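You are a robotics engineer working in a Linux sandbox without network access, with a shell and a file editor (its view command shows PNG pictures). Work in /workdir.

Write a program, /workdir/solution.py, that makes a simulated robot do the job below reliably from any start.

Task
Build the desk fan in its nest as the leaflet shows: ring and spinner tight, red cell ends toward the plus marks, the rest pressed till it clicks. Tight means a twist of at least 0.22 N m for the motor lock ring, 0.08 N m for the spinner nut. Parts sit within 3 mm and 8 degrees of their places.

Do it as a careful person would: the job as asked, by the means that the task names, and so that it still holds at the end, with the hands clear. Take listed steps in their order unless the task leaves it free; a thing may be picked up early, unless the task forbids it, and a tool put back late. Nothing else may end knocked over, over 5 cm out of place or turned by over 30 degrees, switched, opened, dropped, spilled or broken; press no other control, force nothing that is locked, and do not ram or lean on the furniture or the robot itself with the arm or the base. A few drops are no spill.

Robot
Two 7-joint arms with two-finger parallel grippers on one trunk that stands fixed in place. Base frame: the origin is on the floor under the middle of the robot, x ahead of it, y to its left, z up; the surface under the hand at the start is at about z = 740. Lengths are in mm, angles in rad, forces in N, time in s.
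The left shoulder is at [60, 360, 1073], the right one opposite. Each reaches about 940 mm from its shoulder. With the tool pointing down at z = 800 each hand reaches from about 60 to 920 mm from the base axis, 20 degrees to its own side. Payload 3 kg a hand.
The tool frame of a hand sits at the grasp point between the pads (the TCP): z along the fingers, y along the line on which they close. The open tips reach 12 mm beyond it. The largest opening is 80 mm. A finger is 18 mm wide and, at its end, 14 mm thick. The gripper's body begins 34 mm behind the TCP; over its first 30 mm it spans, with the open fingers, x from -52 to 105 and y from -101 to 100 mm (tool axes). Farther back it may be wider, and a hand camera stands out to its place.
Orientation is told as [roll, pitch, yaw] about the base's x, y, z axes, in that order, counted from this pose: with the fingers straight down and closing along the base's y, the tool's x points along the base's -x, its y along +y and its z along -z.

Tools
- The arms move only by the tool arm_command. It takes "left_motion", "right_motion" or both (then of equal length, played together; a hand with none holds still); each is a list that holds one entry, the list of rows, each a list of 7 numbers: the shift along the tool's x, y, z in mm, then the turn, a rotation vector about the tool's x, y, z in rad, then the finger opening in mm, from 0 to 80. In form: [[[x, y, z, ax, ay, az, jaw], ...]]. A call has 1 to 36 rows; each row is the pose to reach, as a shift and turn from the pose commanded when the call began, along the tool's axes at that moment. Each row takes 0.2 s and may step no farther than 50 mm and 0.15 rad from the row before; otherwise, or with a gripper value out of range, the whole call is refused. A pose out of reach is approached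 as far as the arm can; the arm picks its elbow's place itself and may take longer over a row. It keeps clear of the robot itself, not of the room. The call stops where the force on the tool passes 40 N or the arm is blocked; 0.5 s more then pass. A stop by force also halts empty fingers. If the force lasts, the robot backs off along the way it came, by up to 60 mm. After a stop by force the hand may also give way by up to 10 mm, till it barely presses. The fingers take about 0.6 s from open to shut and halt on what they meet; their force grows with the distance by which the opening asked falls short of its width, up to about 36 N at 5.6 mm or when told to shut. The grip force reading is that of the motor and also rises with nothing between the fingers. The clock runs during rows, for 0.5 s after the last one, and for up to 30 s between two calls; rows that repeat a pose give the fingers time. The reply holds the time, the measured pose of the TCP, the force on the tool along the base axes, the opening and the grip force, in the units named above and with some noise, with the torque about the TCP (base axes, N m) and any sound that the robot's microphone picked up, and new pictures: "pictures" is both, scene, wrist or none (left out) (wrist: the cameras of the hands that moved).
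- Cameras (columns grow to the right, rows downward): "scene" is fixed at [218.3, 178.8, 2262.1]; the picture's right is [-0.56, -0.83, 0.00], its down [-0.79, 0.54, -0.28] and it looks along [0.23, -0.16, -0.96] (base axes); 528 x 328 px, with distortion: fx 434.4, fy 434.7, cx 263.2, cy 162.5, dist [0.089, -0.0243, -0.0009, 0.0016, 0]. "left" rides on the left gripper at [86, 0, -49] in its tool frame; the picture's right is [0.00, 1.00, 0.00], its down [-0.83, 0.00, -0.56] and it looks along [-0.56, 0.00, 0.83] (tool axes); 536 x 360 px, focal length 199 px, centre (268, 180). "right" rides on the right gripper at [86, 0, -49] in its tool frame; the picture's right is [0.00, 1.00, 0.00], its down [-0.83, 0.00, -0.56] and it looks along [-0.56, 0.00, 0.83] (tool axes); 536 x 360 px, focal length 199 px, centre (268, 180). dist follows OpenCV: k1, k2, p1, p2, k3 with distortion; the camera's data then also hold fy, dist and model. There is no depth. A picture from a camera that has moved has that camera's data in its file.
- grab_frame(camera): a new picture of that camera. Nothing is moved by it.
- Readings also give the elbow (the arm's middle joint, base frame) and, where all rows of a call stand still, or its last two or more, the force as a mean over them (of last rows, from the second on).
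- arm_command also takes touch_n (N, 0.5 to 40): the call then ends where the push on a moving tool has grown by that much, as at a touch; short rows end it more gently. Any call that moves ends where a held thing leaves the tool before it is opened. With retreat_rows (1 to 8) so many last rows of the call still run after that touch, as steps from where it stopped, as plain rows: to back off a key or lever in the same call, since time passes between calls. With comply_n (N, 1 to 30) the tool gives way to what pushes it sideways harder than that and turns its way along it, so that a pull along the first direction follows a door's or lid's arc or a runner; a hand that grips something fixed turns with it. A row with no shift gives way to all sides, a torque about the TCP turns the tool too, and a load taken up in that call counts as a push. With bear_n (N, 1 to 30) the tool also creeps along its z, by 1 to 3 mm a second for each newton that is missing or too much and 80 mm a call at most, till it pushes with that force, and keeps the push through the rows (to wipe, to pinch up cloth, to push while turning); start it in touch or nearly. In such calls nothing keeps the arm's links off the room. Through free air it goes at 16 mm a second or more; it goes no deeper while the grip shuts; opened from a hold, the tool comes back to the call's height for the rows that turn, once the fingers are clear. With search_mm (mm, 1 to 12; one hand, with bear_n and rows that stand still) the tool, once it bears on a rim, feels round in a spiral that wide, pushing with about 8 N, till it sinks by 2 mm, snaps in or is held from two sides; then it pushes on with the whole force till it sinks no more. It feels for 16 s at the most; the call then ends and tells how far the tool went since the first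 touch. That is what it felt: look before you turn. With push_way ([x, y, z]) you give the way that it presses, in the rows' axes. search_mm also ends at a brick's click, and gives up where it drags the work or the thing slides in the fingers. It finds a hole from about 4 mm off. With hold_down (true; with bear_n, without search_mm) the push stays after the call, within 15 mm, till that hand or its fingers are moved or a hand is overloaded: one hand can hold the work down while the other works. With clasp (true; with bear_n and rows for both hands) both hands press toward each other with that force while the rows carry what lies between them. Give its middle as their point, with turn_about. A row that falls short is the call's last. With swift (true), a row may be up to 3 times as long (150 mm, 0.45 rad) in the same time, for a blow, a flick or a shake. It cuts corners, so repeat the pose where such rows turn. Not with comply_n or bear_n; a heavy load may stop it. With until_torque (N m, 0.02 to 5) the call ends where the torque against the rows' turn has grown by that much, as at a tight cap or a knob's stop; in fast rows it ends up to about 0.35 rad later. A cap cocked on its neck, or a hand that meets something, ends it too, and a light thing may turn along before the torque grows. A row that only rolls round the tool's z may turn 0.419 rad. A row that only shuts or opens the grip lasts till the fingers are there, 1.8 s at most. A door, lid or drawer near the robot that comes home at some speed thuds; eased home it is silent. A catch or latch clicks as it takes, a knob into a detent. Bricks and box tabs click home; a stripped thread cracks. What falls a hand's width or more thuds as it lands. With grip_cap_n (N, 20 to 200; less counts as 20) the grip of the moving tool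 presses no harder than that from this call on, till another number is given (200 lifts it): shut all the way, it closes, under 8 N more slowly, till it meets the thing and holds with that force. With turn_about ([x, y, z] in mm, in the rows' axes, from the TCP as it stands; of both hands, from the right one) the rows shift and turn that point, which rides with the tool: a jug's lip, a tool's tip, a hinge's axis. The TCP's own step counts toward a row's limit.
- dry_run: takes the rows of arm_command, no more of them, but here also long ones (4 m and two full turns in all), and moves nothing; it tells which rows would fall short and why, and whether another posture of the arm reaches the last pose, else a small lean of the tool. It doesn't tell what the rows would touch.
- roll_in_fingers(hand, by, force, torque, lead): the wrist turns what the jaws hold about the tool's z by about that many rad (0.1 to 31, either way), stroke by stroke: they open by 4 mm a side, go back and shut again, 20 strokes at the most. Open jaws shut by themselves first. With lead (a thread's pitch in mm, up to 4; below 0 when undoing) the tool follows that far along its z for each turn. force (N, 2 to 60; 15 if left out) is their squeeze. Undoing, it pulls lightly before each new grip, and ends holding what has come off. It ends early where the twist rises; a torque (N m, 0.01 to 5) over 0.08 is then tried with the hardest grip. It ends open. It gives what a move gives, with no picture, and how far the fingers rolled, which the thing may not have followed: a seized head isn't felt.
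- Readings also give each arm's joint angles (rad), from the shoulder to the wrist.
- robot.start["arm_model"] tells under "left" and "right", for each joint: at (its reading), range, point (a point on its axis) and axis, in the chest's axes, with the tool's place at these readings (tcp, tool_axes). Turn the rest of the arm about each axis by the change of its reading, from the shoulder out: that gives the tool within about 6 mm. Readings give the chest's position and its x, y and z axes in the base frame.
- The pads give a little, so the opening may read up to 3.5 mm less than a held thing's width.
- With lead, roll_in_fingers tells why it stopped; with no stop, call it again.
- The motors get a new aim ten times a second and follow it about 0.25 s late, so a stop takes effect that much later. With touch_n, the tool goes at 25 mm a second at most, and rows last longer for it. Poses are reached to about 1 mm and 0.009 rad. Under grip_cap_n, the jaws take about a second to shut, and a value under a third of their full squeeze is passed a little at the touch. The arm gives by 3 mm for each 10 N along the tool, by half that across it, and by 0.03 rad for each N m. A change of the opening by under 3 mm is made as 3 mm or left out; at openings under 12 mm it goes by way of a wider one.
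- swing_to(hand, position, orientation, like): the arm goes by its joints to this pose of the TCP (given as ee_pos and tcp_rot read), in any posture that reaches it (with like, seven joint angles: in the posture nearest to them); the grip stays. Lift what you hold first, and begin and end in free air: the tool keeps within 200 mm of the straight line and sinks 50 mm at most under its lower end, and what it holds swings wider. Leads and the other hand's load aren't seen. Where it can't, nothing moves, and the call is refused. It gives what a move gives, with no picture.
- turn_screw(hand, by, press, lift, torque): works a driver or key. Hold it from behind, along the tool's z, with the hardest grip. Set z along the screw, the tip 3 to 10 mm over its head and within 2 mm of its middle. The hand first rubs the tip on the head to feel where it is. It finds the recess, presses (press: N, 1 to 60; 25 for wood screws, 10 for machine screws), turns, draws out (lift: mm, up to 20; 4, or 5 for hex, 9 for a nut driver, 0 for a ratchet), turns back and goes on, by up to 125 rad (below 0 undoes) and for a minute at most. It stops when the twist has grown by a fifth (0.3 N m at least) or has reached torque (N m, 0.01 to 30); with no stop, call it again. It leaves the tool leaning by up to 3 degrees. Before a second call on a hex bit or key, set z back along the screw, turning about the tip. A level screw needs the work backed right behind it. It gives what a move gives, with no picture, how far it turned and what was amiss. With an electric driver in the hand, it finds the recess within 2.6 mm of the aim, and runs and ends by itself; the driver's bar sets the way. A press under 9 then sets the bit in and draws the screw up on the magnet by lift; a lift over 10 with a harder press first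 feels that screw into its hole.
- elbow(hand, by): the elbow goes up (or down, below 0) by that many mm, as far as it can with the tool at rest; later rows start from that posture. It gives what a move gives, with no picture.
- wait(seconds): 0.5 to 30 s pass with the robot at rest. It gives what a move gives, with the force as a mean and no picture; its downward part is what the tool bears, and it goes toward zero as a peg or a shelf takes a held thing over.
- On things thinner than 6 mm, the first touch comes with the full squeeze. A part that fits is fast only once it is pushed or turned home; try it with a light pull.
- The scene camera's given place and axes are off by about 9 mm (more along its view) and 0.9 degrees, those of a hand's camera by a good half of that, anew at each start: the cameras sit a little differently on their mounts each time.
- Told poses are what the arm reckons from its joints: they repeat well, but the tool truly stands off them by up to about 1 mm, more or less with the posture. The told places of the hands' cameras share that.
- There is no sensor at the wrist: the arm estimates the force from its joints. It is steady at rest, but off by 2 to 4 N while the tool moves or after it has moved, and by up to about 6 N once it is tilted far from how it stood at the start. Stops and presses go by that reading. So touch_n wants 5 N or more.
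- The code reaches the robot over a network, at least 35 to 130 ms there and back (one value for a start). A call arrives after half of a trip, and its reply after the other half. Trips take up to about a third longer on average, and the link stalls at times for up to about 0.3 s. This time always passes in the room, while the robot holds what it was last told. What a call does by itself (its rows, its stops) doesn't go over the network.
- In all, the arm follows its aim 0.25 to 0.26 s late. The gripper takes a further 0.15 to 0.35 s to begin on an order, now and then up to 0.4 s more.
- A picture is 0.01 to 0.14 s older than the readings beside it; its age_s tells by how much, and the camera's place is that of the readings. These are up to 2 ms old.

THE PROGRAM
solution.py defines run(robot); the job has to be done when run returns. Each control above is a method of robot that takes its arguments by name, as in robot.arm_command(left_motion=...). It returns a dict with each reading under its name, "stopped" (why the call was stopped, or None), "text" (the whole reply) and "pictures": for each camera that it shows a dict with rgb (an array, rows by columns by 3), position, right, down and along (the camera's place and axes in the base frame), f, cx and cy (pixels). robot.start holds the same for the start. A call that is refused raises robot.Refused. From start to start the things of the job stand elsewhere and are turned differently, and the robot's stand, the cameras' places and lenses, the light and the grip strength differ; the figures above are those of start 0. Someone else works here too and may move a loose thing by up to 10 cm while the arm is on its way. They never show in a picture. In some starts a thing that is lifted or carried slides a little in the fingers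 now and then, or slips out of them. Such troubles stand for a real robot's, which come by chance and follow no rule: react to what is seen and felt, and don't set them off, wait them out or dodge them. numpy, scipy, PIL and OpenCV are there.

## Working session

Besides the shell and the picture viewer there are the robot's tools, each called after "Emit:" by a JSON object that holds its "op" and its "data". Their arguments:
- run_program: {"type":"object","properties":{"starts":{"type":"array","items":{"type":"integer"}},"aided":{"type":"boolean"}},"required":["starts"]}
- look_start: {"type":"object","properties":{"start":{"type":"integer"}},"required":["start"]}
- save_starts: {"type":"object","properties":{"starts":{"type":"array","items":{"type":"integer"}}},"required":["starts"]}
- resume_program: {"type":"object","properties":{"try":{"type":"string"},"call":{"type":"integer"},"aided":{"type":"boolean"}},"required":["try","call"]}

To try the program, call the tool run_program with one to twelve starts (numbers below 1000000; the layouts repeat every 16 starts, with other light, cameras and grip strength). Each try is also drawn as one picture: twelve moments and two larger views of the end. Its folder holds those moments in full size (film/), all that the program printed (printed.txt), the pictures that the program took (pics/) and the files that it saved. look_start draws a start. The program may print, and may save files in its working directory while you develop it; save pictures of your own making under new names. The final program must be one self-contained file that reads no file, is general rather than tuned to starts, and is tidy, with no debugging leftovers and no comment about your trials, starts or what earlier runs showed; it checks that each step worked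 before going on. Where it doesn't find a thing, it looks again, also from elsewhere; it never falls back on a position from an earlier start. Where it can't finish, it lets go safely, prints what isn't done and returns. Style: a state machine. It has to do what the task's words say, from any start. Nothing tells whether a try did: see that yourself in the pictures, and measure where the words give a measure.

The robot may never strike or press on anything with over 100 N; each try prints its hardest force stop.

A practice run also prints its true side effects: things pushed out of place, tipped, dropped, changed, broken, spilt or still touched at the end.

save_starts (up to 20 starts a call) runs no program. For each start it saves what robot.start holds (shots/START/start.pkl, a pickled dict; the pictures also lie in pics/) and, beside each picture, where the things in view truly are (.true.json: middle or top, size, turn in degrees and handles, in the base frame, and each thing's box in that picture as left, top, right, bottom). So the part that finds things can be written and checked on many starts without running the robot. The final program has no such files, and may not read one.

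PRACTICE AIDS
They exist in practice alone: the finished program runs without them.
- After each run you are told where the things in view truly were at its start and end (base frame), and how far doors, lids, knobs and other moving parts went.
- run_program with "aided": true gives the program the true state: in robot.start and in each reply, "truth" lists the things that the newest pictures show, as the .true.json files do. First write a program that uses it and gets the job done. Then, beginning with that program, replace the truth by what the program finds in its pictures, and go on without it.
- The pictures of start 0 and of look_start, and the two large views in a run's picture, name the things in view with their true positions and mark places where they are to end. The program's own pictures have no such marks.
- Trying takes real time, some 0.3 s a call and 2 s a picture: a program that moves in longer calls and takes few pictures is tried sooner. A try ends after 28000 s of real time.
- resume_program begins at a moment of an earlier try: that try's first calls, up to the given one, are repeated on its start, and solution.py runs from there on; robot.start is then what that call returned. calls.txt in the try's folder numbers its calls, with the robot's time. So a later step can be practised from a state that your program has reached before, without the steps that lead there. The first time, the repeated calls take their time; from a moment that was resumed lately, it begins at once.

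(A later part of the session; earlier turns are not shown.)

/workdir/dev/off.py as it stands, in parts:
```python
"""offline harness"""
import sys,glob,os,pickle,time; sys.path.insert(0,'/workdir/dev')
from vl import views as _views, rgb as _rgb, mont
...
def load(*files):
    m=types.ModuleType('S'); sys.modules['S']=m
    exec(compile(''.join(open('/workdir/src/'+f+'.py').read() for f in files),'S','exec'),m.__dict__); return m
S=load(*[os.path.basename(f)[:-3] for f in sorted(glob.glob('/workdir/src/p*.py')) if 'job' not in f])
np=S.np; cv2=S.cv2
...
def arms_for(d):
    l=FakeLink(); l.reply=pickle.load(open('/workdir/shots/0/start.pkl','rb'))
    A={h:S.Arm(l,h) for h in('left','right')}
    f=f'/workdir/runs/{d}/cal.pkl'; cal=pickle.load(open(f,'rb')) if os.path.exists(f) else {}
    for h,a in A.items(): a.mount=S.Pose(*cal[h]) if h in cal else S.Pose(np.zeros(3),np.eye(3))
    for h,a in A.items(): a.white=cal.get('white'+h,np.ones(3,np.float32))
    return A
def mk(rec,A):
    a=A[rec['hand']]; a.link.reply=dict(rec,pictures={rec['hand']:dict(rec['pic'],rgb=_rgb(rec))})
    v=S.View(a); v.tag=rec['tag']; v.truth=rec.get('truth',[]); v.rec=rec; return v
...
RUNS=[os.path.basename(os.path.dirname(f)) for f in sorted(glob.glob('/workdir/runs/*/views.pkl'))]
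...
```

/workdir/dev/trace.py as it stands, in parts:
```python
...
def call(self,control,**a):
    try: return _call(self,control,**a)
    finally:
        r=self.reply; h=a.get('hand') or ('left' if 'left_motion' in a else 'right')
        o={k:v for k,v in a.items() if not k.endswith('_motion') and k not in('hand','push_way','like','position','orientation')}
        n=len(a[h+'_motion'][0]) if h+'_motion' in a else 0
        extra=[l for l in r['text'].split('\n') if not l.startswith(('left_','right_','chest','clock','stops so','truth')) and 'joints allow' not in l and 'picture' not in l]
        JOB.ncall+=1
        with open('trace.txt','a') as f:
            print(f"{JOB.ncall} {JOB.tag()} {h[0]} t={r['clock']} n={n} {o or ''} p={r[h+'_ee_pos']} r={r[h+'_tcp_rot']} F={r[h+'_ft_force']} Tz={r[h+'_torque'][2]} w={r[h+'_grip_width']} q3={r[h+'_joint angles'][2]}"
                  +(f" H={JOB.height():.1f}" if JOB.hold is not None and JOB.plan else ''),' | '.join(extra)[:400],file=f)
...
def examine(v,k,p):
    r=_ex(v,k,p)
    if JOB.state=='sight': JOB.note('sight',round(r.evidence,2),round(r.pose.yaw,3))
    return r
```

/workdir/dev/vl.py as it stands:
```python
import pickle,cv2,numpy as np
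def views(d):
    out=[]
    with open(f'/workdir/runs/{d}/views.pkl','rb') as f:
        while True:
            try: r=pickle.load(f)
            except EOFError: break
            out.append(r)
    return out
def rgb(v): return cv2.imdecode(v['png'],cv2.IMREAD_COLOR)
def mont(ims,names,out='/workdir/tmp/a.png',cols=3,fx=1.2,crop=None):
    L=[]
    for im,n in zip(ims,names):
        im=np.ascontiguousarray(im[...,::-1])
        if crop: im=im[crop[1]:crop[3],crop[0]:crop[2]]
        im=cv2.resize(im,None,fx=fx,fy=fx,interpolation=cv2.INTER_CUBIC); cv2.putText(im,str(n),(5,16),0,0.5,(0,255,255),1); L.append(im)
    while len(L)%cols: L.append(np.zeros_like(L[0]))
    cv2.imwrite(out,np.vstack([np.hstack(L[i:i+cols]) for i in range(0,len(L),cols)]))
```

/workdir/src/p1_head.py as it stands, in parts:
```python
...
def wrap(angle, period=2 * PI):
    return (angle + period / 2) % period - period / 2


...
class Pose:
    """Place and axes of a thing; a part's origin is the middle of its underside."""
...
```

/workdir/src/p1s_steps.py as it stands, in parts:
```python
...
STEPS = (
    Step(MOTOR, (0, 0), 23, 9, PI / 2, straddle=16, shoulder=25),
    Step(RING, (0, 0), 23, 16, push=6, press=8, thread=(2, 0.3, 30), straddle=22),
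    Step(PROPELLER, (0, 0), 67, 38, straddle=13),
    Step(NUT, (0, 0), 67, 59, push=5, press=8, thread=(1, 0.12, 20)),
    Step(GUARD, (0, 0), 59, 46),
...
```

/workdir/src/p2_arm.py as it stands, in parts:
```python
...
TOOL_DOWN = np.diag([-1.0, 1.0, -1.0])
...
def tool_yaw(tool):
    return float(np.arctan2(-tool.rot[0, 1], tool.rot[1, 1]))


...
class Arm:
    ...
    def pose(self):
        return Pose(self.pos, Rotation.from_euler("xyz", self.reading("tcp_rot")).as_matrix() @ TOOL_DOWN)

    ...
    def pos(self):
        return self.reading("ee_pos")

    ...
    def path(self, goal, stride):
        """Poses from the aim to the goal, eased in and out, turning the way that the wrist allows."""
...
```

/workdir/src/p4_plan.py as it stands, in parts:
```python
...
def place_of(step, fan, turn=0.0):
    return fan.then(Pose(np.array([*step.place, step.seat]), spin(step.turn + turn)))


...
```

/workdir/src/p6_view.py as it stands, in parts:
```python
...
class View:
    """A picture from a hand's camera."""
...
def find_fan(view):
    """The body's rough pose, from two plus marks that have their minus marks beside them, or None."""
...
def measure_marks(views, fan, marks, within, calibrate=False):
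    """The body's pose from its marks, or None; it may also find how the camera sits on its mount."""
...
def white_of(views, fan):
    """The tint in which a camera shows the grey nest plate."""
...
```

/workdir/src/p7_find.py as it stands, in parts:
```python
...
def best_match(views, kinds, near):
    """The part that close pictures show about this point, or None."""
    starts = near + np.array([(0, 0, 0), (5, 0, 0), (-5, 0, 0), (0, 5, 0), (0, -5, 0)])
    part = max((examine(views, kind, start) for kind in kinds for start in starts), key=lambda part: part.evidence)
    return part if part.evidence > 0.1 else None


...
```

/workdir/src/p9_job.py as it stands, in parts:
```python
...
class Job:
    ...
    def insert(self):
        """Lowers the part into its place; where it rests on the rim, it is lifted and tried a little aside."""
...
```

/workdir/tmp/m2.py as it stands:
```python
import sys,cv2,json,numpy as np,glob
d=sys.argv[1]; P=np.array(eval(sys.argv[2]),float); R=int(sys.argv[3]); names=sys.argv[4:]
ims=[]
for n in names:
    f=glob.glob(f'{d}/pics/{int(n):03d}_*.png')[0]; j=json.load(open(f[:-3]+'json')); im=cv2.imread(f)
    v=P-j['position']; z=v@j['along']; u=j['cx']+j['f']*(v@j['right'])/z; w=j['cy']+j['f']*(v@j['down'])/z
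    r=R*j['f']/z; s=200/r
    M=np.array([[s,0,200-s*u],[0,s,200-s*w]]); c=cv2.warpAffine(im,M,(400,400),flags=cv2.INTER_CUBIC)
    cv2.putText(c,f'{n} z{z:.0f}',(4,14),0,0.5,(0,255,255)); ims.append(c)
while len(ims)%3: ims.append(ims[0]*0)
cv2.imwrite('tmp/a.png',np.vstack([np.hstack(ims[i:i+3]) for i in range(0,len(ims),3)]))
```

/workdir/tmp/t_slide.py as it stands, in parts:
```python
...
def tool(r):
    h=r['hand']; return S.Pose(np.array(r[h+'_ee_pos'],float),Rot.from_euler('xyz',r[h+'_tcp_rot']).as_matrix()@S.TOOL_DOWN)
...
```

```bash
cd /workdir; python3 - <<'EOF'
import json,glob,numpy as np
P=np.array([412,130,765])
r=[]
for f in sorted(glob.glob('/workdir/runs/045_start230/pics/*_[lr]*.json')):
    j=json.load(open(f)); v=P-j['position']; z=v@j['along']
    if z>0 and abs(v@j['right']/z)<1.2 and abs(v@j['down']/z)<.85 and np.linalg.norm(v)<220 and f.split('/')[-1][:3]>'300': r.append((f.split('/')[-1][:-5],int(np.linalg.norm(v))))
print(r)
EOF
sed -n 365,420p runs/045_start230/calls.txt | awk '{printf "%s:%s ", $1,$2}'; echo; grep -E "speed_board|foot_cover" runs/042_start214/trace.txt | sed -E 's/ r=\[[^]]*\]//; s/ Tz.*q3=[^ ]*//' | cut -c1-150 | head -40
```

```text
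[('314_left', 157), ('335_right', 156), ('358_left', 158), ('383_left', 191), ('407_left', 128), ('503_left', 111), ('514_left', 106), ('517_left', 87), ('543_left', 111), ('555_left', 107), ('558_left', 87), ('581_left', 111), ('592_left', 106), ('595_left', 87), ('618_left', 111), ('629_left', 106), ('632_left', 93), ('655_left', 111), ('666_left', 107), ('669_left', 87), ('692_left', 111), ('703_left', 107), ('706_left', 86), ('729_left', 111), ('740_left', 106), ('743_left', 86)]
365:922.5 366:923.8 367:925.3 368:927.1 369:928.0 370:929.6 371:931.4 372:934.0 373:934.9 374:936.7 375:938.5 376:940.3 377:942.5 378:943.2 379:944.4 380:945.8 381:947.6 382:949.8 383:950.7 384:951.5 385:953.1 386:954.9 387:957.0 388:957.8 389:958.8 390:960.4 391:962.2 392:964.4 393:965.1 394:966.1 395:967.7 396:969.5 397:971.6 398:972.5 399:973.5 400:974.8 401:976.6 402:977.3 403:978.1 404:979.6 405:981.4 406:983.5 407:984.5 408:985.5 409:986.9 410:988.7 411:989.4 412:990.2 413:991.5 414:993.2 415:994.0 416:994.8 417:996.1 418:997.8 419:998.6 420:999.4 
351 measure:speed_board l t=896.3 n=3 {'pictures': 'wrist'} p=[466.3, 188.1, 824.5] F=[-0.2, 1.1, -0.8] 
352 approach:speed_board l t=897.3 n=2  p=[466.0, 188.3, 889.0] F=[-0.4, 0.7, -1.2] 
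353 approach:speed_board l t=900.0 n=11  p=[409.6, -187.7, 890.5] F=[1.2, 1.5, -0.5] 
354 approach:speed_board l t=901.2 n=3 {'pictures': 'wrist'} p=[409.5, -186.8, 815.0] F=[0.3, 0.3, -0.9] 
355 approach:speed_board l t=902.4 n=3 {'pictures': 'wrist'} p=[365.6, -146.3, 804.0] F=[1.0, 1.0, -1.4] 
356 pick:speed_board l t=904.3 n=1  p=[366.5, -146.4, 790.2] F=[-1.1, 1.9, 0.2] 
357 pick:speed_board l t=906.0 n=6 {'touch_n': 12} p=[365.7, -146.4, 772.4] F=[1.6, 1.0, -0.2] 
358 pick:speed_board l t=907.0 n=2 {'touch_n': 12} p=[365.9, -145.3, 767.9] F=[-1.0, 0.9, -0.1] 
359 pick:speed_board l t=908.5 n=3  p=[366.0, -145.2, 767.9] F=[-1.6, 0.9, -0.2] 
360 carry:speed_board l t=910.3 n=6  p=[366.1, -145.8, 833.6] F=[0.8, -0.6, -0.5] H=50.7 
361 carry:speed_board l t=912.9 n=10  p=[409.5, 129.4, 833.6] F=[1.1, -0.3, -0.7] H=50.7 
362 insert:speed_board l t=913.8 n=2  p=[409.6, 129.4, 805.8] F=[0.3, 1.8, 0.5] H=22.9 
363 insert:speed_board l t=915.5 n=6 {'touch_n': 9} p=[409.4, 129.4, 793.1] F=[-0.3, 1.5, 0.8] H=10.2 
364 insert:speed_board l t=917.5 n=7 {'touch_n': 7} p=[409.7, 129.2, 783.0] F=[-0.5, 1.4, 0.3] H=0.1 
365 insert:speed_board l t=919.3 n=6 {'bear_n': 8} p=[410.2, 129.2, 782.3] F=[-1.8, 2.9, 9.9] H=-0.6 
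366 insert:speed_board l t=921.4 n=8 {'bear_n': 12.0} p=[410.2, 129.2, 782.3] F=[-0.7, 0.7, 11.9] H=-0.6 
367 insert:speed_board l t=923.3 n=3  p=[410.3, 129.2, 782.4] F=[-0.2, 0.9, 0.0] 
368 insert:speed_board l t=924.8 n=5  p=[409.6, 129.6, 808.6] F=[-0.6, 1.0, -1.5] 
369 press:speed_board l t=926.1 n=1  p=[409.7, 129.3, 820.7] F=[0.3, 1.6, -1.3] 
370 press:speed_board l t=927.2 n=2 {'touch_n': 9} p=[409.6, 129.0, 808.7] F=[1.1, 0.8, 2.0] 
371 press:speed_board l t=929.7 n=10 {'bear_n': 8} p=[410.4, 129.4, 799.1] F=[-0.1, 2.7, 8.6] 
372 press:speed_board l t=931.3 n=5  p=[409.9, 130.1, 826.7] F=[-1.9, 0.9, -2.4] 
373 measure:foot_cover l t=932.5 n=2  p=[410.3, 129.3, 890.3] F=[1.9, 1.1, -0.5] 
374 measure:foot_cover l t=935.9 n=14  p=[409.5, 64.8, 890.1] F=[-1.0, 1.5, -0.1] 
375 measure:foot_cover l t=937.0 n=3 {'pictures': 'wrist'} p=[408.8, 64.7, 825.1] F=[0.2, 0.8, 1.4] 
376 approach:foot_cover l t=938.0 n=2  p=[408.7, 65.0, 889.9] F=[1.7, 1.2, -0.5] 
377 approach:foot_cover l t=941.8 n=16  p=[519.5, 536.8, 889.7] F=[0.1, -1.4, 0.0] 
378 approach:foot_cover l t=943.0 n=3 {'pictures': 'wrist'} p=[519.4, 536.7, 802.6] F=[-1.1, 0.7, -1.1] 
379 approach:foot_cover l t=943.9 n=2 {'pictures': 'wrist'} p=[527.3, 537.7, 792.3] F=[-0.1, -0.2, -0.4] 
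380 pick:foot_cover l t=945.9 n=1  p=[526.2, 539.4, 779.2] F=[-0.3, 0.5, -0.7] 
381 pick:foot_cover l t=947.0 n=2 {'touch_n': 12} p=[526.7, 539.1, 771.6] F=[0.8, -0.3, -0.1] 
382 pick:foot_cover l t=947.9 n=2 {'touch_n': 12} p=[525.5, 539.7, 766.3] F=[1.2, 0.6, 0.1] 
383 pick:foot_cover l t=950.0 n=3  p=[525.3, 539.8, 766.3] F=[-0.4, -0.3, 0.1] 
384 carry:foot_cover l t=952.1 n=8  p=[525.8, 539.1, 874.2] F=[0.8, 1.1, -1.5] H=91.9 
385 carry:foot_cover l t=956.1 n=17  p=[408.8, 61.2, 873.3] F=[1.5, 1.0, -0.1] H=91.1 
386 insert:foot_cover l t=958.3 n=8 {'pictures': 'wrist'} p=[406.1, 61.4, 810.4] F=[0.3, 1.4, 1.2] H=28.3 
387 insert:foot_cover l t=960.1 n=6 {'touch_n': 9} p=[409.5, 61.9, 797.0] F=[0.5, 2.1, -0.3] H=15.1 
388 insert:foot_cover l t=962.8 n=9 {'touch_n': 7} p=[410.2, 62.3, 783.4] F=[1.0, 1.3, 1.3] H=1.7 stopped in row 9 (left hand): the force on the tool 
389 insert:foot_cover l t=964.6 n=6 {'bear_n': 8, 'pictures': 'wrist'} p=[410.4, 62.0, 782.6] F=[-0.7, 2.9, 7.3] H=1.1 
390 insert:foot_cover l t=966.7 n=3  p=[410.4, 62.1, 782.2] F=[0.0, 0.6, 0.6] 
```

```bash
cd /workdir && python3 tmp/m2.py runs/045_start230 "[412,130,762]" 45 407 503 543 383 581 729; sed -n 420,475p runs/045_start230/calls.txt | awk '{printf "%s:%s ", $1,$2}'; echo; ls runs/045_start230/pics | grep png | awk '$1>"380"' | head -20 | tr '\n' ' '; grep -n "def measure_by_part" -A6 src/p7_find.py
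```

```text
420:999.4 421:1000.8 422:1002.6 423:1004.8 424:1005.7 425:1006.7 426:1008.0 427:1009.8 428:1010.6 429:1011.3 430:1012.6 431:1014.4 432:1015.1 433:1015.9 434:1017.1 435:1018.9 436:1019.7 437:1020.4 438:1021.7 439:1023.5 440:1024.2 441:1025.0 442:1026.5 443:1028.3 444:1030.5 445:1032.4 446:1034.0 447:1035.3 448:1036.4 449:1039.0 450:1041.1 451:1042.7 452:1043.5 453:1044.4 454:1047.8 455:1049.0 456:1050.0 457:1053.8 458:1054.9 459:1055.9 460:1057.9 461:1058.9 462:1059.9 463:1061.4 464:1063.6 465:1067.6 466:1069.8 467:1071.6 468:1073.3 469:1075.1 470:1077.1 471:1081.1 472:1083.4 473:1085.5 474:1087.1 475:1088.7 
383_left.png 387_left.png 388_left.png 407_left.png 410_left.png 411_left.png 503_left.png 506_left.png 507_left.png 514_left.png 517_left.png 532_left.png 533_left.png 534_left.png 535_left.png 537_right.png 538_right.png 539_right.png 540_right.png 543_left.png 106:def measure_by_part(views, fan, step):
107-    """The body's pose from a part that sits in it, or None; a cell has play along its length."""
108-    place = place_of(step, fan)
109-    pose = align(views, step.kind, place, place.rot.T[1:2] if step.kind is CELL else np.eye(3)[:2])
110-    return Pose(fan.pos + pose.pos - place.pos, fan.rot) if likeness(views, step.kind, pose)[0] > 0.4 else None
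111-
112-
```

View /workdir/tmp/a.png

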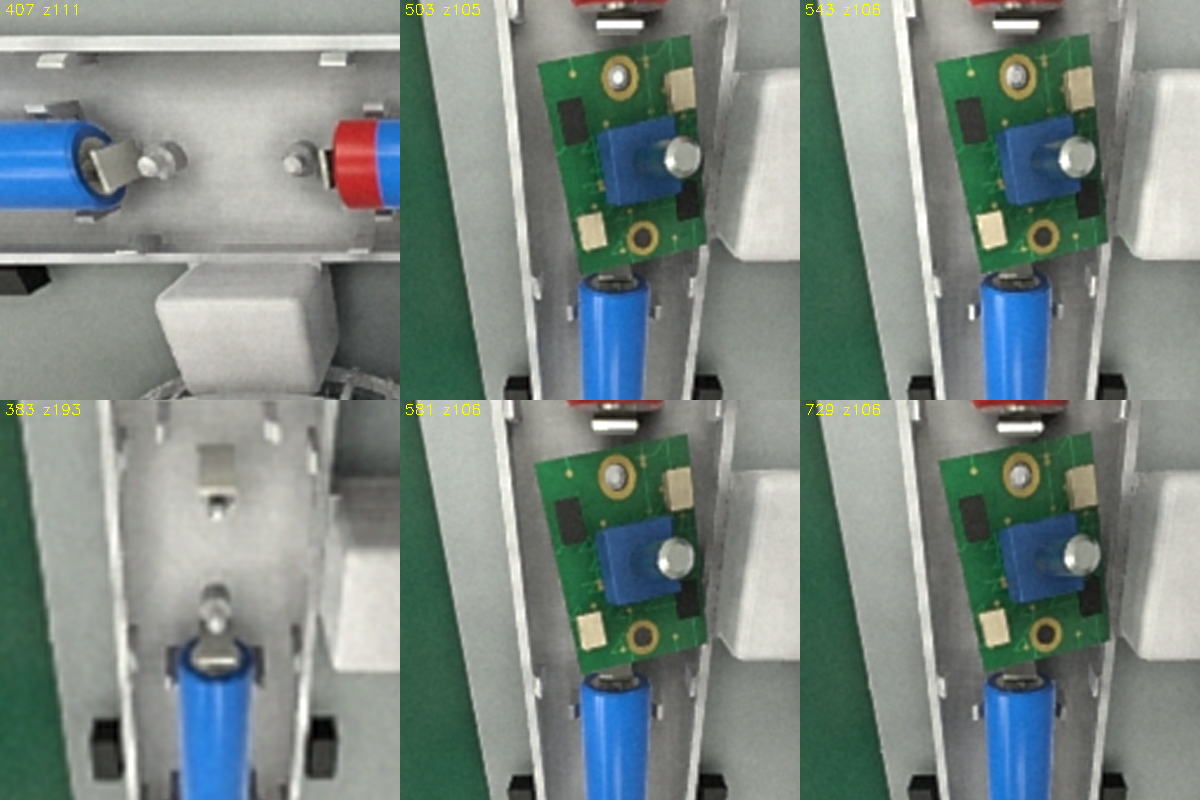

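```bash
cd /workdir && cat > tmp/t_b.py <<'EOF'
import sys; sys.path.insert(0,'/workdir/dev')
from off import *
from off import _views
import json
cv2.setNumThreads(1); np.set_printoptions(suppress=True,precision=2)
step=S.STEPS[12]; assert step.kind is S.BOARD
def report(views,fan):
    place=S.place_of(step,fan); a=S.examine(views,S.BOARD,place.pos); b=S.best_match(views,[S.BOARD],place.pos)
    f=lambda e: e and (round(e.evidence,2),round(float(S.wrap(e.pose.yaw-place.yaw,S.PI)),3),(e.pose.pos-place.pos)[:2].round(1).tolist())
    return f(a),f(b)
# start 230: calibrate from the run's own pictures
d='/workdir/runs/045_start230/pics/'
A=arms_for('none')
def pic(n):
    f=glob.glob(f'{d}{n:03d}_[lr]*.json')[0]; j=json.load(open(f)); side=f.split('_')[-1][:-5]
    j['rgb']=cv2.imread(f[:-4]+'png')[...,::-1].copy()
    Rc=np.column_stack([j[k] for k in('right','down','along')]); Ct=np.column_stack([[0,1,0],[-.83,0,-.56],[-.56,0,.83]])
    R=S.Rotation.from_matrix(Rc@Ct.T); pos=np.array(j['position'])-R.as_matrix()@[86,0,-49]
    a=A[side]; a.link.reply={'pictures':{side:j},side+'_ee_pos':pos,side+'_grip_width':80,side+'_tcp_rot':S.Rotation.from_matrix(R.as_matrix()@S.TOOL_DOWN.T).as_euler('xyz')}
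    return S.View(a)
names=[(int(os.path.basename(f)[:3]),os.path.basename(f)[4]) for f in sorted(glob.glob(d+'*_[lr]*.json'))][2:]
print(names[:24])
fan=S.find_fan(pic(names[0][0])); cal={}
i=1
for side in('left','right'):
    ns=[]
    while names[i][1]==side[0] and len(ns)<9 and not (side=='right' and pic(names[i][0]).tool.pos[2]>1000): ns.append(names[i][0]); i+=1
    V=[pic(n) for n in ns]; f=fan
    for marks,w in((S.PLUS_MARKS,20),(S.MARKS,4),(S.MARKS,2)): f=S.measure_marks(V,f,marks,w,calibrate=True)
    a=A[side]; a.white=S.white_of(V,f); print(side,ns,f.pos,f.yaw,a.mount.pos)
    cal[side]=(a.mount.pos,a.mount.rot); cal['fan'+side]=(f.pos,f.rot); cal['white'+side]=a.white
pickle.dump(cal,open('/workdir/runs/045_start230/cal.pkl','wb'))
for n in(503,543,581,618): print(n,report([pic(n)],S.Pose(*cal['fanleft'])))
out=[]
for r in [r for r in RUNS if r[:3]>='028']:
    recs=[x for x in _views(r) if x['tag']=='measure:foot_cover'][:1]
    if recs: 
        v=mk(recs[0],arms_for(r)); out.append((r,*report([v],S.Pose(*recs[0]['fan'])),round(S.tool_yaw(v.tool),1)))
print(len(out))
for key in(lambda o:o[1][0],lambda o:-abs(o[1][1]),lambda o:o[2][0] if o[2] else 0,lambda o:-abs(o[2][1]) if o[2] else 0):
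    for o in sorted(out,key=key)[:4]: print(o)
    print()
EOF
timeout 150 python3 tmp/t_b.py
```

```text
[(2, 'l'), (3, 'l'), (5, 'l'), (9, 'l'), (12, 'l'), (14, 'l'), (19, 'l'), (23, 'l'), (24, 'l'), (29, 'l'), (33, 'r'), (36, 'r'), (40, 'r'), (43, 'r'), (45, 'r'), (50, 'r'), (54, 'r'), (55, 'r'), (59, 'r'), (61, 'r'), (63, 'r'), (64, 'r'), (65, 'r'), (68, 'l')]
left [3, 5, 9, 12, 14, 19, 23, 24, 29] [535.05 129.88 740.  ] -0.0033145866239540963 [-4.72  4.5   3.59]
right [33, 36, 40, 43, 45, 50, 54, 55, 59] [535.89 130.12 740.  ] -0.002465060176128143 [ -0.48   5.53 -11.27]
503 ((1.56, 0.153, [3.2, 0.9]), (1.79, 0.188, [3.5, 0.9]))
543 ((1.8, 0.193, [3.3, 1.2]), (1.8, 0.193, [3.3, 1.2]))
581 ((1.77, 0.19, [3.2, 1.1]), (1.77, 0.19, [3.2, 1.1]))
618 ((1.78, 0.178, [3.3, 1.1]), (1.78, 0.178, [3.3, 1.1]))
68
('033_start153', (1.27, -0.003, [1.1, -0.2]), (1.31, -0.025, [1.3, 0.4]), -1.6)
('038_start6', (1.32, -0.002, [0.4, 0.2]), (1.36, -0.003, [0.4, 0.3]), -1.6)
('040_start19', (1.41, 0.016, [0.9, 0.3]), (1.41, 0.016, [0.9, 0.3]), -1.6)
('030_start135', (1.44, -0.001, [0.8, -0.3]), (1.44, -0.001, [0.8, -0.3]), -1.6)

('033_start161', (1.87, -0.018, [0.7, 0.1]), (1.87, -0.013, [0.7, 0.2]), -1.6)
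('031_start140', (1.93, -0.016, [1.4, -0.1]), (1.93, -0.016, [1.4, -0.1]), -1.6)
('033_start164', (1.82, 0.016, [-0.3, 1.0]), (1.82, 0.016, [-0.3, 1.0]), -1.6)
('040_start15', (1.86, -0.016, [0.9, -0.6]), (1.86, -0.016, [0.9, -0.6]), -1.6)

('033_start153', (1.27, -0.003, [1.1, -0.2]), (1.31, -0.025, [1.3, 0.4]), -1.6)
('038_start6', (1.32, -0.002, [0.4, 0.2]), (1.36, -0.003, [0.4, 0.3]), -1.6)
('040_start19', (1.41, 0.016, [0.9, 0.3]), (1.41, 0.016, [0.9, 0.3]), -1.6)
('030_start135', (1.44, -0.001, [0.8, -0.3]), (1.44, -0.001, [0.8, -0.3]), -1.6)

('033_start153', (1.27, -0.003, [1.1, -0.2]), (1.31, -0.025, [1.3, 0.4]), -1.6)
('033_start157', (1.64, -0.003, [0.0, 0.4]), (1.71, -0.023, [-0.0, 0.9]), -1.6)
('031_start140', (1.93, -0.016, [1.4, -0.1]), (1.93, -0.016, [1.4, -0.1]), -1.6)
('033_start164', (1.82, 0.016, [-0.3, 1.0]), (1.82, 0.016, [-0.3, 1.0]), -1.6)
```

```bash
cd /workdir; ls; cat src/p9_job.py
```

```text
dev
pics
runs
shots
solution.py
src
src_old1
src_old2
src_old3
src_old4
src_old5
src_old6
start0
tmp
# ---------------------------------------------------------------------------------------------
# The job
# ---------------------------------------------------------------------------------------------

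class State(Enum):
    LOCATE = auto()         # find the fan's body
    CALIBRATE = auto()      # find how each hand's camera sits, from the body's marks
    SURVEY = auto()         # map the table
    INSPECT = auto()        # see from all sides whether a part has fallen over
    CHOOSE = auto()         # plan the next part's grip
    SEARCH = auto()         # seek a missing part on the nest and the fan
    MEASURE = auto()        # see where the body now stands in its nest
    APPROACH = auto()       # see the part from close by
    PICK = auto()
    CARRY = auto()
    SET_DOWN = auto()       # put it on the table, for another grip
    INSERT = auto()
    SCREW = auto()
    PRESS = auto()          # press it home and feel that it is there
    SIGHT = auto()          # see that the guard's lugs are on their posts
    TAKE_OUT = auto()       # bring a part that has stuck back to the table
    RECOVER = auto()
    FINISH = auto()


OVERVIEW = 290.0            # the hand passes over the leaflet at this height
REACH = 860.0               # from a shoulder, on the table
MOST_SETBACKS = 6           # in one step
MOST_CHOICES = 25
CALIBRATION_LOOKS = (       # wrist turn, pitch, distance beyond the foot's middle, height
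    (0.0, 0.0, 70, 150), (0.0, 0.0, -20, 75), (1.1, 0.0, 20, 110), (2.2, 0.0, -10, 75), (2.2, 0.0, 60, 140),
    (-1.1, 0.0, 20, 110), (-2.2, 0.0, 60, 140), (-2.2, 0.0, -10, 75))
ROUND_LOOKS = ((-2.3, 0), (-1.15, 0), (0.0, 0), (0.0, 70), (1.15, 0), (2.3, 0))     # wrist turn, distance beyond
PROBES = (np.zeros(3), *(reach * heading(2 * PI * (index + reach) / count)
                         for reach, count in ((1.2, 6), (2.3, 10)) for index in range(count)))


class Job:
    def __init__(self, robot):
        self.link = Link(robot)
        self.arms = [Arm(self.link, side) for side in ("left", "right")]
        self.fans = {}          # the body's pose, as each arm reckons it
        self.calibrated = False
        self.parts, self.clutter, self.table = [], Clutter(), None
        self.done = []
        self.plan = None
        self.hold = None        # the held part's pose in the tool's frame
        self.resume = None      # the state that goes on with a part that was left in its place
        self.high = 0.0         # how far over its seat that part was last felt
        self.measurer = None    # the arm that has seen the body since it was last touched
        self.upset = None       # the name of the part that may have fallen over
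        self.astray = False     # whether that part may lie on the nest
        self.doubted = []       # places where a close look did not bear out the survey
        self.surveys = self.setbacks = self.choices = 0

    @property
    def step(self):
        return STEPS[len(self.done)]

    @property
    def fan(self):
        return self.fans[self.arms[0]]

    def run(self):
        state = State.LOCATE
        while state is not State.FINISH:
            try:
                state = getattr(self, state.name.lower())()
            except Setback as setback:
                print(f"{self.step.kind.name}: {setback}")
                self.setbacks += 1
                if self.plan:
                    self.plan.arm.failures += 1
                state = State.RECOVER if self.setbacks <= MOST_SETBACKS + 2 else State.FINISH
        self.finish()

    # Looking

    def use(self, arm):
        for other in self.arms:
            if other is not arm:
                other.park()
        if arm.twisted:
            arm.withdraw()
        return arm

    def terrain(self, without=None, hollow=False):
        return Terrain(self.clutter, self.fan, self.done, [part for part in self.parts if part is not without], hollow)

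    def look(self, arm, target, yaw, pitch, ahead, height):
        """A picture, if one can be had, with the TCP `height` over the target and up to `ahead` beyond it."""
        terrain = self.terrain()
        for beyond in np.arange(ahead, -120, -10):
            tool = tool_at(target + beyond * heading(yaw) + height * UP, yaw, pitch)
            if arm.strain(tool) + terrain.crowding(tool, 80) < 4:
                arm.travel(tool, 80, terrain, look=True)
                return [View(arm)]
        return []

    def look_round(self, spot, height, pitch=0.0):
        """Pictures of a spot from all the sides that the handier arm can reach."""
        arm = self.use(min(self.arms, key=lambda arm: abs(apart(arm.shoulder, spot) - 520)))
        return [view for turn, ahead in ROUND_LOOKS
                for view in self.look(arm, at_height(spot, TABLE), arm.easy_yaw(spot) + turn, pitch, ahead, height)]

    def hover_height(self, part):
        top = part.pose.pos[2] - TABLE + part.kind.tall + part.droop
        return max(top + 32, self.terrain().highest(part.pose.pos, part.pose.pos, 60) + 25)

    def locate(self):
        for arm, (x, y) in product(self.arms, ((540, 80), (640, 240), (450, -60))):
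            self.use(arm).move(tool_at([x, y * arm.sign, TABLE + OVERVIEW], 0.0, 0.3), jaw=80, look=True)
            fan = find_fan(View(arm))
            if fan:
                self.fans = dict.fromkeys(self.arms, fan)
                return State.CALIBRATE
        raise Setback("the fan's body is nowhere to be seen")

    def calibrate(self):
        for arm in self.arms:
            self.use(arm)
            fan, views = self.fan, []
            foot = fan.point([FOOT, 0, 0])
            for turn, *stance in CALIBRATION_LOOKS:
                views += self.look(arm, foot, arm.easy_yaw(foot) + turn, *stance)
            views += self.look(arm, fan.pos, fan.yaw, 0.45, 30, 120)
            for marks, within in ((PLUS_MARKS, 20), (MARKS, 4), (MARKS, 2)):
                fan = measure_marks(views, fan, marks, within, calibrate=True)
                if fan is None:
                    raise Setback(f"the {arm.side} camera does not show the body's marks")
            self.fans[arm], arm.white = fan, white_of(views, fan)
        self.calibrated = True
        return State.SURVEY

    def survey(self):
        shift = 60 * min(self.surveys, 1) * heading(2.4 * self.surveys)
        self.surveys += 1
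        views = []
        for arm in sorted(self.arms, key=lambda arm: arm.parked):
            self.use(arm).rise(TABLE + OVERVIEW - 70)
            for x, y in ((-200, 120), (0, 120), (0, 400), (-200, 400)):
                views += self.look(arm, self.fan.pos + shift + [x, y * arm.sign, 0], 0.0, 0.3, 0, OVERVIEW)
        names = {step.kind.name for step in STEPS[len(self.done):]} | {HOLDER.name}
        kinds = [kind for kind in KINDS if kind.name in names and (not kind.fallen or kind.name == self.upset)]
        self.parts, self.clutter, self.table = map_table(views, self.fan, self.done, kinds)
        return State.INSPECT if any(kind.fallen for kind in kinds) else State.CHOOSE

    def inspect(self):
        kinds = [kind for kind in KINDS if kind.name == self.upset]
        for part in self.likely_parts():
            found = best_match(self.look_round(part.pose.pos, self.hover_height(part)), kinds, part.pose.pos)
            if found:
                part.kind, part.pose, part.evidence = found.kind, found.pose, found.evidence
        return State.CHOOSE

    def search(self):
        """A part that lies on the nest or the fan is seen from ever closer, and then taken back to the table."""
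        self.astray = False
        name = self.step.kind.name
        kinds = [kind for kind in KINDS if kind.name == name and kind.fallen < 2]
        loose = [part for part in self.parts if part.kind.name != name or self.lies_free(part)]
        known = loose + [Part(step.kind, place_of(step, self.fan)) for step in self.done]
        terrain = Terrain(self.clutter, self.fan, self.done, loose, hollow=True)
        spot, height, views = self.fan.point([-45, 0, 0]), 175, []
        for index in range(4):
            views += self.look_round(spot, height, 0.0 if index else 0.4)
            part = find_stray(views, kinds, self.fan, terrain, known)
            if part is None:
                break
            if index and apart(part.pose.pos, spot) < 25 and part.evidence > 0.42:
                plan = relay_plan(self.arms, part, self.step, self.fans, terrain, self.table)
                if plan is None:
                    print(f"{name}: it lies on the nest, where no hand can take it")
                    break
                self.plan, self.parts = plan, [*loose, part]
                hover = plan.tool.raised(part.kind.tall - plan.grip.tip + 25, part.pose.up)
                self.use(plan.arm).travel(hover, plan.jaw, terrain)
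                return State.PICK
            spot = part.pose.pos    # it may yet prove to lie on top of anything near there
            height = max(self.hover_height(part), terrain.highest(spot, spot, 125) + 40)
        return State.CHOOSE

    def measure(self):
        """The body has some play in its nest, so it is seen afresh, at first from the yaw of the step."""
        plan = self.plan
        arm, fan = plan.arm, self.fans[plan.arm]
        filled = [step.place[1] for step in self.done if step.kind is CELL]
        marks = [mark for mark in PLUS_MARKS + MINUS_MARKS if all(abs(mark.point[1] - y) > 33 for y in filled)]
        spot = fan.point([FOOT, np.mean([mark.point[1] for mark in marks] or self.done[-1].place[1]), 0])
        others = [(arm.easy_yaw(spot) + turn, 12) for turn in (0.0, 1.2, -1.2)]
        for yaw, within in [(tool_yaw(plan.moved_to(plan.goal)), 3), *others]:
            if marks:
                seen = measure_marks(self.look(arm, spot, yaw, 0.0, 20, 120), fan, marks, within)
            else:
                seen = measure_by_part(self.look(arm, spot, yaw, 0.0, 65, 85), fan, self.done[-1])
            if seen:
                break
        else:
            raise Setback("the fan's body is not where it was")
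        shift = seen.then(fan.inverse())
        self.fans = {other: shift.then(pose) for other, pose in self.fans.items()}
        plan.goal, self.measurer = shift.then(plan.goal), arm
        return State.APPROACH

    def approach(self):
        plan = self.plan
        arm, part = plan.arm, plan.part
        was, kind = part.pose, part.kind
        height = self.hover_height(part)
        pitch = 0.0 if kind.fallen else tool_pitch(plan.tool)
        views = self.look(arm, was.pos, tool_yaw(plan.tool), pitch, 60, height + 10)
        arm.travel(plan.tool.raised(TABLE + height - plan.tool.pos[2]), 80, self.terrain(), look=True)
        found = best_match(views + [View(arm)], [kind], was.pos)
        if found is None:
            self.doubted.append(was.pos)
            raise Setback("it is not where it was seen")
        # Which way a fallen part points was better seen from all sides.
        turn = wrap(found.pose.yaw - was.yaw, PI if kind.fallen else kind.symmetry) if kind.symmetry else 0.0
        part.pose = Pose(found.pose.pos, spin(turn) @ was.rot)
        plan.tool = part.pose.then(was.inverse().then(plan.tool))
        clear = self.terrain(without=part).crowding(plan.tool, plan.jaw) < np.inf
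        return State.PICK if clear and abs(turn) < 0.2 else State.CHOOSE

    # Planning

    def likely_parts(self):
        """The things within reach that look like the step's part, the likeliest first."""
        parts = [part for part in self.parts if part.kind.name == self.step.kind.name
                 and any(apart(part.pose.pos, arm.shoulder) < REACH for arm in self.arms)]
        return sorted(parts, key=lambda part: (self.doubtful(part), -part.evidence))

    def doubtful(self, part):
        return any(apart(part.pose.pos, spot) < 8 for spot in self.doubted)

    def lies_free(self, part):
        """Whether a part is known to lie on the table, and not partly on the nest."""
        nest = Terrain(Clutter(), self.fan, self.done, [])
        return nest.gaps(part.pose.point(part.kind.looks[0].corners)).all() and not self.doubtful(part)

    def choose(self):
        step = self.step
        self.choices += 1
        if self.choices > MOST_CHOICES:
            raise Setback("no grip leads to its place")
        parts = self.likely_parts()
        wanted = sum(other.kind is step.kind for other in STEPS[len(self.done):])
        if self.astray and sum(map(self.lies_free, parts)) < wanted:
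            return State.SEARCH
        if not parts:
            raise Setback("it is nowhere to be seen")
        place = self.fan.point([*step.place, 0])
        for part in sorted(parts[:wanted], key=lambda part: apart(part.pose.pos, place)):
            self.plan = best_plan(self.arms, part, step, self.fans, self.terrain(without=part), self.table)
            if self.plan:
                arm = self.use(self.plan.arm)
                return State.MEASURE if self.plan.final and arm is not self.measurer else State.APPROACH
        raise Setback("no hand can take it")

    # Handling

    def descend(self, tool):
        """Brings the open fingers down round the part."""
        for above in (5, 0):
            if self.plan.arm.move(tool.raised(above, self.plan.part.pose.up), stride=5, touch=12):
                raise Setback("the fingers met something on their way down")

    def grasp(self):
        arm = self.plan.arm
        arm.grip(0)
        if abs(arm.opening + 1 - self.plan.grip.width) > 2.5:
            raise Setback(f"the fingers shut to {arm.opening:.0f} mm, not on the part")

    def pick(self):
        plan = self.plan
        arm, part, grip = plan.arm, plan.part, plan.grip
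        arm.move(plan.tool.raised(part.kind.tall - grip.tip + 6, part.pose.up), plan.jaw, stride=20)
        self.descend(plan.tool)
        self.grasp()
        # The pads have drawn the part to their middle, and squared it if it has flat sides.
        tool = part.pose.inverse().then(arm.pose)
        along = heading(tool_yaw(tool))
        turn = spin(0 if grip.flats is None else wrap(tool_yaw(tool) - grip.flats, PI))
        part.pose = part.pose.then(Pose(at_height(tool.pos - along * (along @ turn @ tool.pos), 0), turn))
        plan.tool, self.hold = arm.pose, arm.pose.inverse().then(part.pose)
        return State.CARRY

    def lower(self, height, **how):
        """Brings the held part this far over its goal."""
        return self.plan.arm.move(self.plan.goal.raised(height).then(self.hold.inverse()), **how)

    def height(self):
        """How far the held part is over its goal."""
        return self.plan.arm.pose.point(self.hold.pos)[2] - self.plan.goal.pos[2]

    def held_pose(self):
        """The held part's pose, as the latest picture shows it."""
        arm = self.plan.arm
        pose = swung(View(arm), self.plan.part.kind, arm.pose.then(self.hold))
        if pose is None:
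            raise Setback("it has slid in the fingers")
        return pose

    def carry(self):
        plan = self.plan
        arm, part = plan.arm, plan.part
        start = arm.pose.point(self.hold.pos)
        terrain = self.terrain(without=part)
        hand = arm.pose.point(HAND_BODY)[:, 2].min() - start[2]
        clear = max(terrain.highest(start, plan.goal.pos, part.kind.radius + 25) + 12 + part.droop,
                    terrain.highest(start, plan.goal.pos, 125) + 18 - hand, start[2] - TABLE + 15, 50)
        arm.lift(TABLE + clear - start[2], stride=20)
        self.lower(TABLE + clear - plan.goal.pos[2], stride=35)
        return State.INSERT if plan.final else State.SET_DOWN

    def let_go(self, wider):
        arm, self.hold = self.plan.arm, None
        arm.grip(self.plan.grip.width + wider)
        arm.lift(max(30, self.plan.part.kind.tall - self.plan.grip.tip + 10), stride=12)

    def set_down(self):
        self.lower(14, stride=15)
        self.lower(-1.5, stride=2.5, touch=6)
        self.let_go(min(16, self.plan.jaw - self.plan.grip.width))
        part, goal = self.plan.part, self.plan.goal
        upright = not part.kind.fallen and abs(part.pose.pos[2] - TABLE) < 0.1
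        part.pose = Pose(at_height(goal.pos, TABLE), spin(goal.yaw))
        return State.CHOOSE if upright else State.RECOVER

    def insert(self):
        """Lowers the part into its place; where it rests on the rim, it is lifted and tried a little aside."""
        plan, step = self.plan, self.step
        arm, place, rim = plan.arm, plan.goal, step.rim - step.seat
        self.link.clicks, self.measurer, self.resume = 0, None, State.PRESS
        plan.goal = Pose(place.pos - step.shy * self.fan.rot[:, 0], place.rot)
        self.lower(rim + 16, stride=15, look=step.swings)
        if step.swings:
            self.hold = arm.pose.inverse().then(self.held_pose())
        for offset in PROBES:
            plan.goal = Pose(place.pos + offset, place.rot)
            if self.lower(rim + 3, stride=4, touch=9):
                raise Setback("it meets something above its place")
            if not step.thread:
                self.lower(7 if step.kind is CELL else 0, stride=2.5, touch=7)
            arm.bear(min(step.push, 8), rows=10 if step.thread else 6, look=step.swings)
            if step.swings and self.held_pose().pos[2] - place.pos[2] > rim - 5:
                raise Setback("it has caught on something and swung in the fingers")
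            if self.height() > rim + 2.5:
                raise Setback("it meets something above its place")
            if step.thread:     # it may have caught by now, and lifting it would lift the body
                self.high = step.inside
                return State.SCREW
            if self.height() < step.inside + 1.2 and step.push > 8 and self.link.clicks <= 0:
                arm.bear(step.push, rows=8)
            if self.height() < step.inside or self.link.clicks > 0:
                home = self.height() < 1.5
                self.let_go(LET_GO)
                return self.accomplish() if home and self.link.clicks > 0 else State.PRESS
            self.lower(rim + 3, stride=5)
        raise Setback("it does not go into its place")

    def reach_round(self):
        """Brings the open fingers back to the part that was left in its place."""
        plan = self.plan
        tool = plan.moved_to(plan.goal).raised(self.high)
        plan.arm.travel(tool.raised(40), plan.grip.width + LET_GO, self.terrain(without=plan.part))
        self.descend(tool)

    def roll(self, by, **options):
        """Turns the part on its thread, and tells whether that ended before the whole angle."""
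        plan = self.plan
        arm, (lead, _, squeeze) = plan.arm, self.step.thread
        if self.hold is None:   # the hand creeps up or down over the strokes, so it is set level with the part again
            level = plan.moved_to(plan.goal).raised(self.high)
            arm.move(Pose(at_height(arm.pos, level.pos[2]), level.rot))
        self.hold, self.high = None, np.clip(self.high - lead * by / (2 * PI), 0, self.step.inside)
        stopped = arm.call("roll_in_fingers", hand=arm.side, by=by, force=squeeze, lead=lead if by > 0 else -lead,
                           **options)
        arm.jaw = 0 if stopped and by < 0 else plan.grip.width + 13
        if stopped and by > 0 and "twist" not in stopped:
            raise Setback(stopped)
        return bool(stopped)

    def screw(self):
        """The part counts as tight when the twist has been reached twice."""
        step, stops = self.step, 0
        if self.hold is None:
            self.reach_round()
        self.resume = State.SCREW
        for _ in range(10):
            stops += self.roll(3 * PI, torque=step.thread[1])
            if stops == 2:
                break
        self.plan.arm.lift(30, stride=12)
        return State.PRESS if stops == 2 else State.TAKE_OUT

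    def press(self):
        """The fingertips feel for the part's top, and press harder while it is too high or has not clicked."""
        plan, step = self.plan, self.step
        arm, fan = plan.arm, self.fans[plan.arm]
        terrain = self.terrain(without=plan.part)
        top = step.seat + (step.shoulder or step.kind.tall)
        for side in (1, -1, 1):
            spot = fan.point([step.place[0], step.place[1] + side * step.beside, top])
            tool = pressing_pose(arm, spot, (tool_yaw(arm.aim), fan.yaw), terrain)
            arm.travel(tool.raised(step.rim - step.seat + 8 if step.straddle else 22), step.straddle, terrain)
            arm.move(tool.raised(9), stride=7, touch=9)
            for force, rows in ((8, 10), (step.press, 8)):
                arm.bear(force, rows)
                high, clicked = arm.pos[2] - tool.pos[2], self.link.clicks > 0
                missing = high < (-2.2 if force <= 8 and not clicked else -3.6)
                home = not missing and high < 2.2 and (clicked or not step.click)
                if home or missing or high > step.inside + 1:
                    break
            arm.lift(30, stride=12)
            if home:
                return State.SIGHT if step.kind is GUARD else self.accomplish()
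            if missing:
                self.resume = None
                raise Setback("it is not in its place")
        if high >= 2.2 and not clicked:
            self.high = 3 if step.swings else high
            return State.TAKE_OUT
        print(f"{step.kind.name}: pressed, but", f"it stands {high:.0f} mm high" if clicked else "no click was heard")
        return self.accomplish()

    def sight(self):
        """The guard also sinks to its seat with its lugs beside the posts, which only a picture tells."""
        arm = self.plan.arm
        place, yaw = place_of(self.step, self.fans[arm]), tool_yaw(arm.aim)
        for turn in (0.0, 0.8, -0.8):
            seen = examine(self.look(arm, place.pos, yaw + turn, 0.0, 10, 85), GUARD, place.pos)
            if seen.evidence > 1:
                self.high = 0
                askew = abs(wrap(seen.pose.yaw - place.yaw, GUARD.symmetry)) > 0.06
                return State.TAKE_OUT if askew else self.accomplish()
        raise Setback("it is not to be seen in its place")

    def accomplish(self):
        self.parts.remove(self.plan.part)
        self.done.append(self.step)
        self.plan = self.resume = None
        self.setbacks = self.choices = 0
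        self.astray = False
        for arm in self.arms:
            arm.failures = 0
        return State.FINISH if len(self.done) == len(STEPS) else State.CHOOSE

    # Setbacks and the end

    def take_out(self):
        plan = self.plan
        self.reach_round()
        if self.step.thread and not any(self.roll(-3 * PI) for _ in range(8)):
            raise Setback("it does not come off its thread")
        self.grasp()
        self.hold = plan.tool.inverse().then(plan.part.pose)
        raise Setback("it does not sit right, and is taken out again")

    def recover(self):
        """What is still held goes back to where it was taken, and both arms go to free air."""
        plan = self.plan
        if self.hold is not None and plan.arm.opening > plan.grip.width - 4:
            plan.goal, plan.final, self.resume = plan.part.pose, False, None
            self.carry()
            self.set_down()
        self.hold, self.upset = None, self.step.kind.name
        self.astray = self.step.kind is not MOTOR       # the motor's grey does not stand out from the nest's
        for arm in self.arms:
            arm.withdraw()
        if self.setbacks > MOST_SETBACKS:
            return State.FINISH
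        return self.resume or (State.SURVEY if self.calibrated else State.LOCATE)

    def finish(self):
        for arm in self.arms:
            try:
                if self.hold is not None and arm is self.plan.arm:
                    arm.bear(5, rows=24)
                arm.withdraw()
                arm.park()
            except Setback as setback:
                print(setback)
        missing = [step.kind.name for step in STEPS[len(self.done):]]
        print("Not done: " + ", ".join(missing) if missing else "The fan is built.")


def run(robot):
    Job(robot).run()
```

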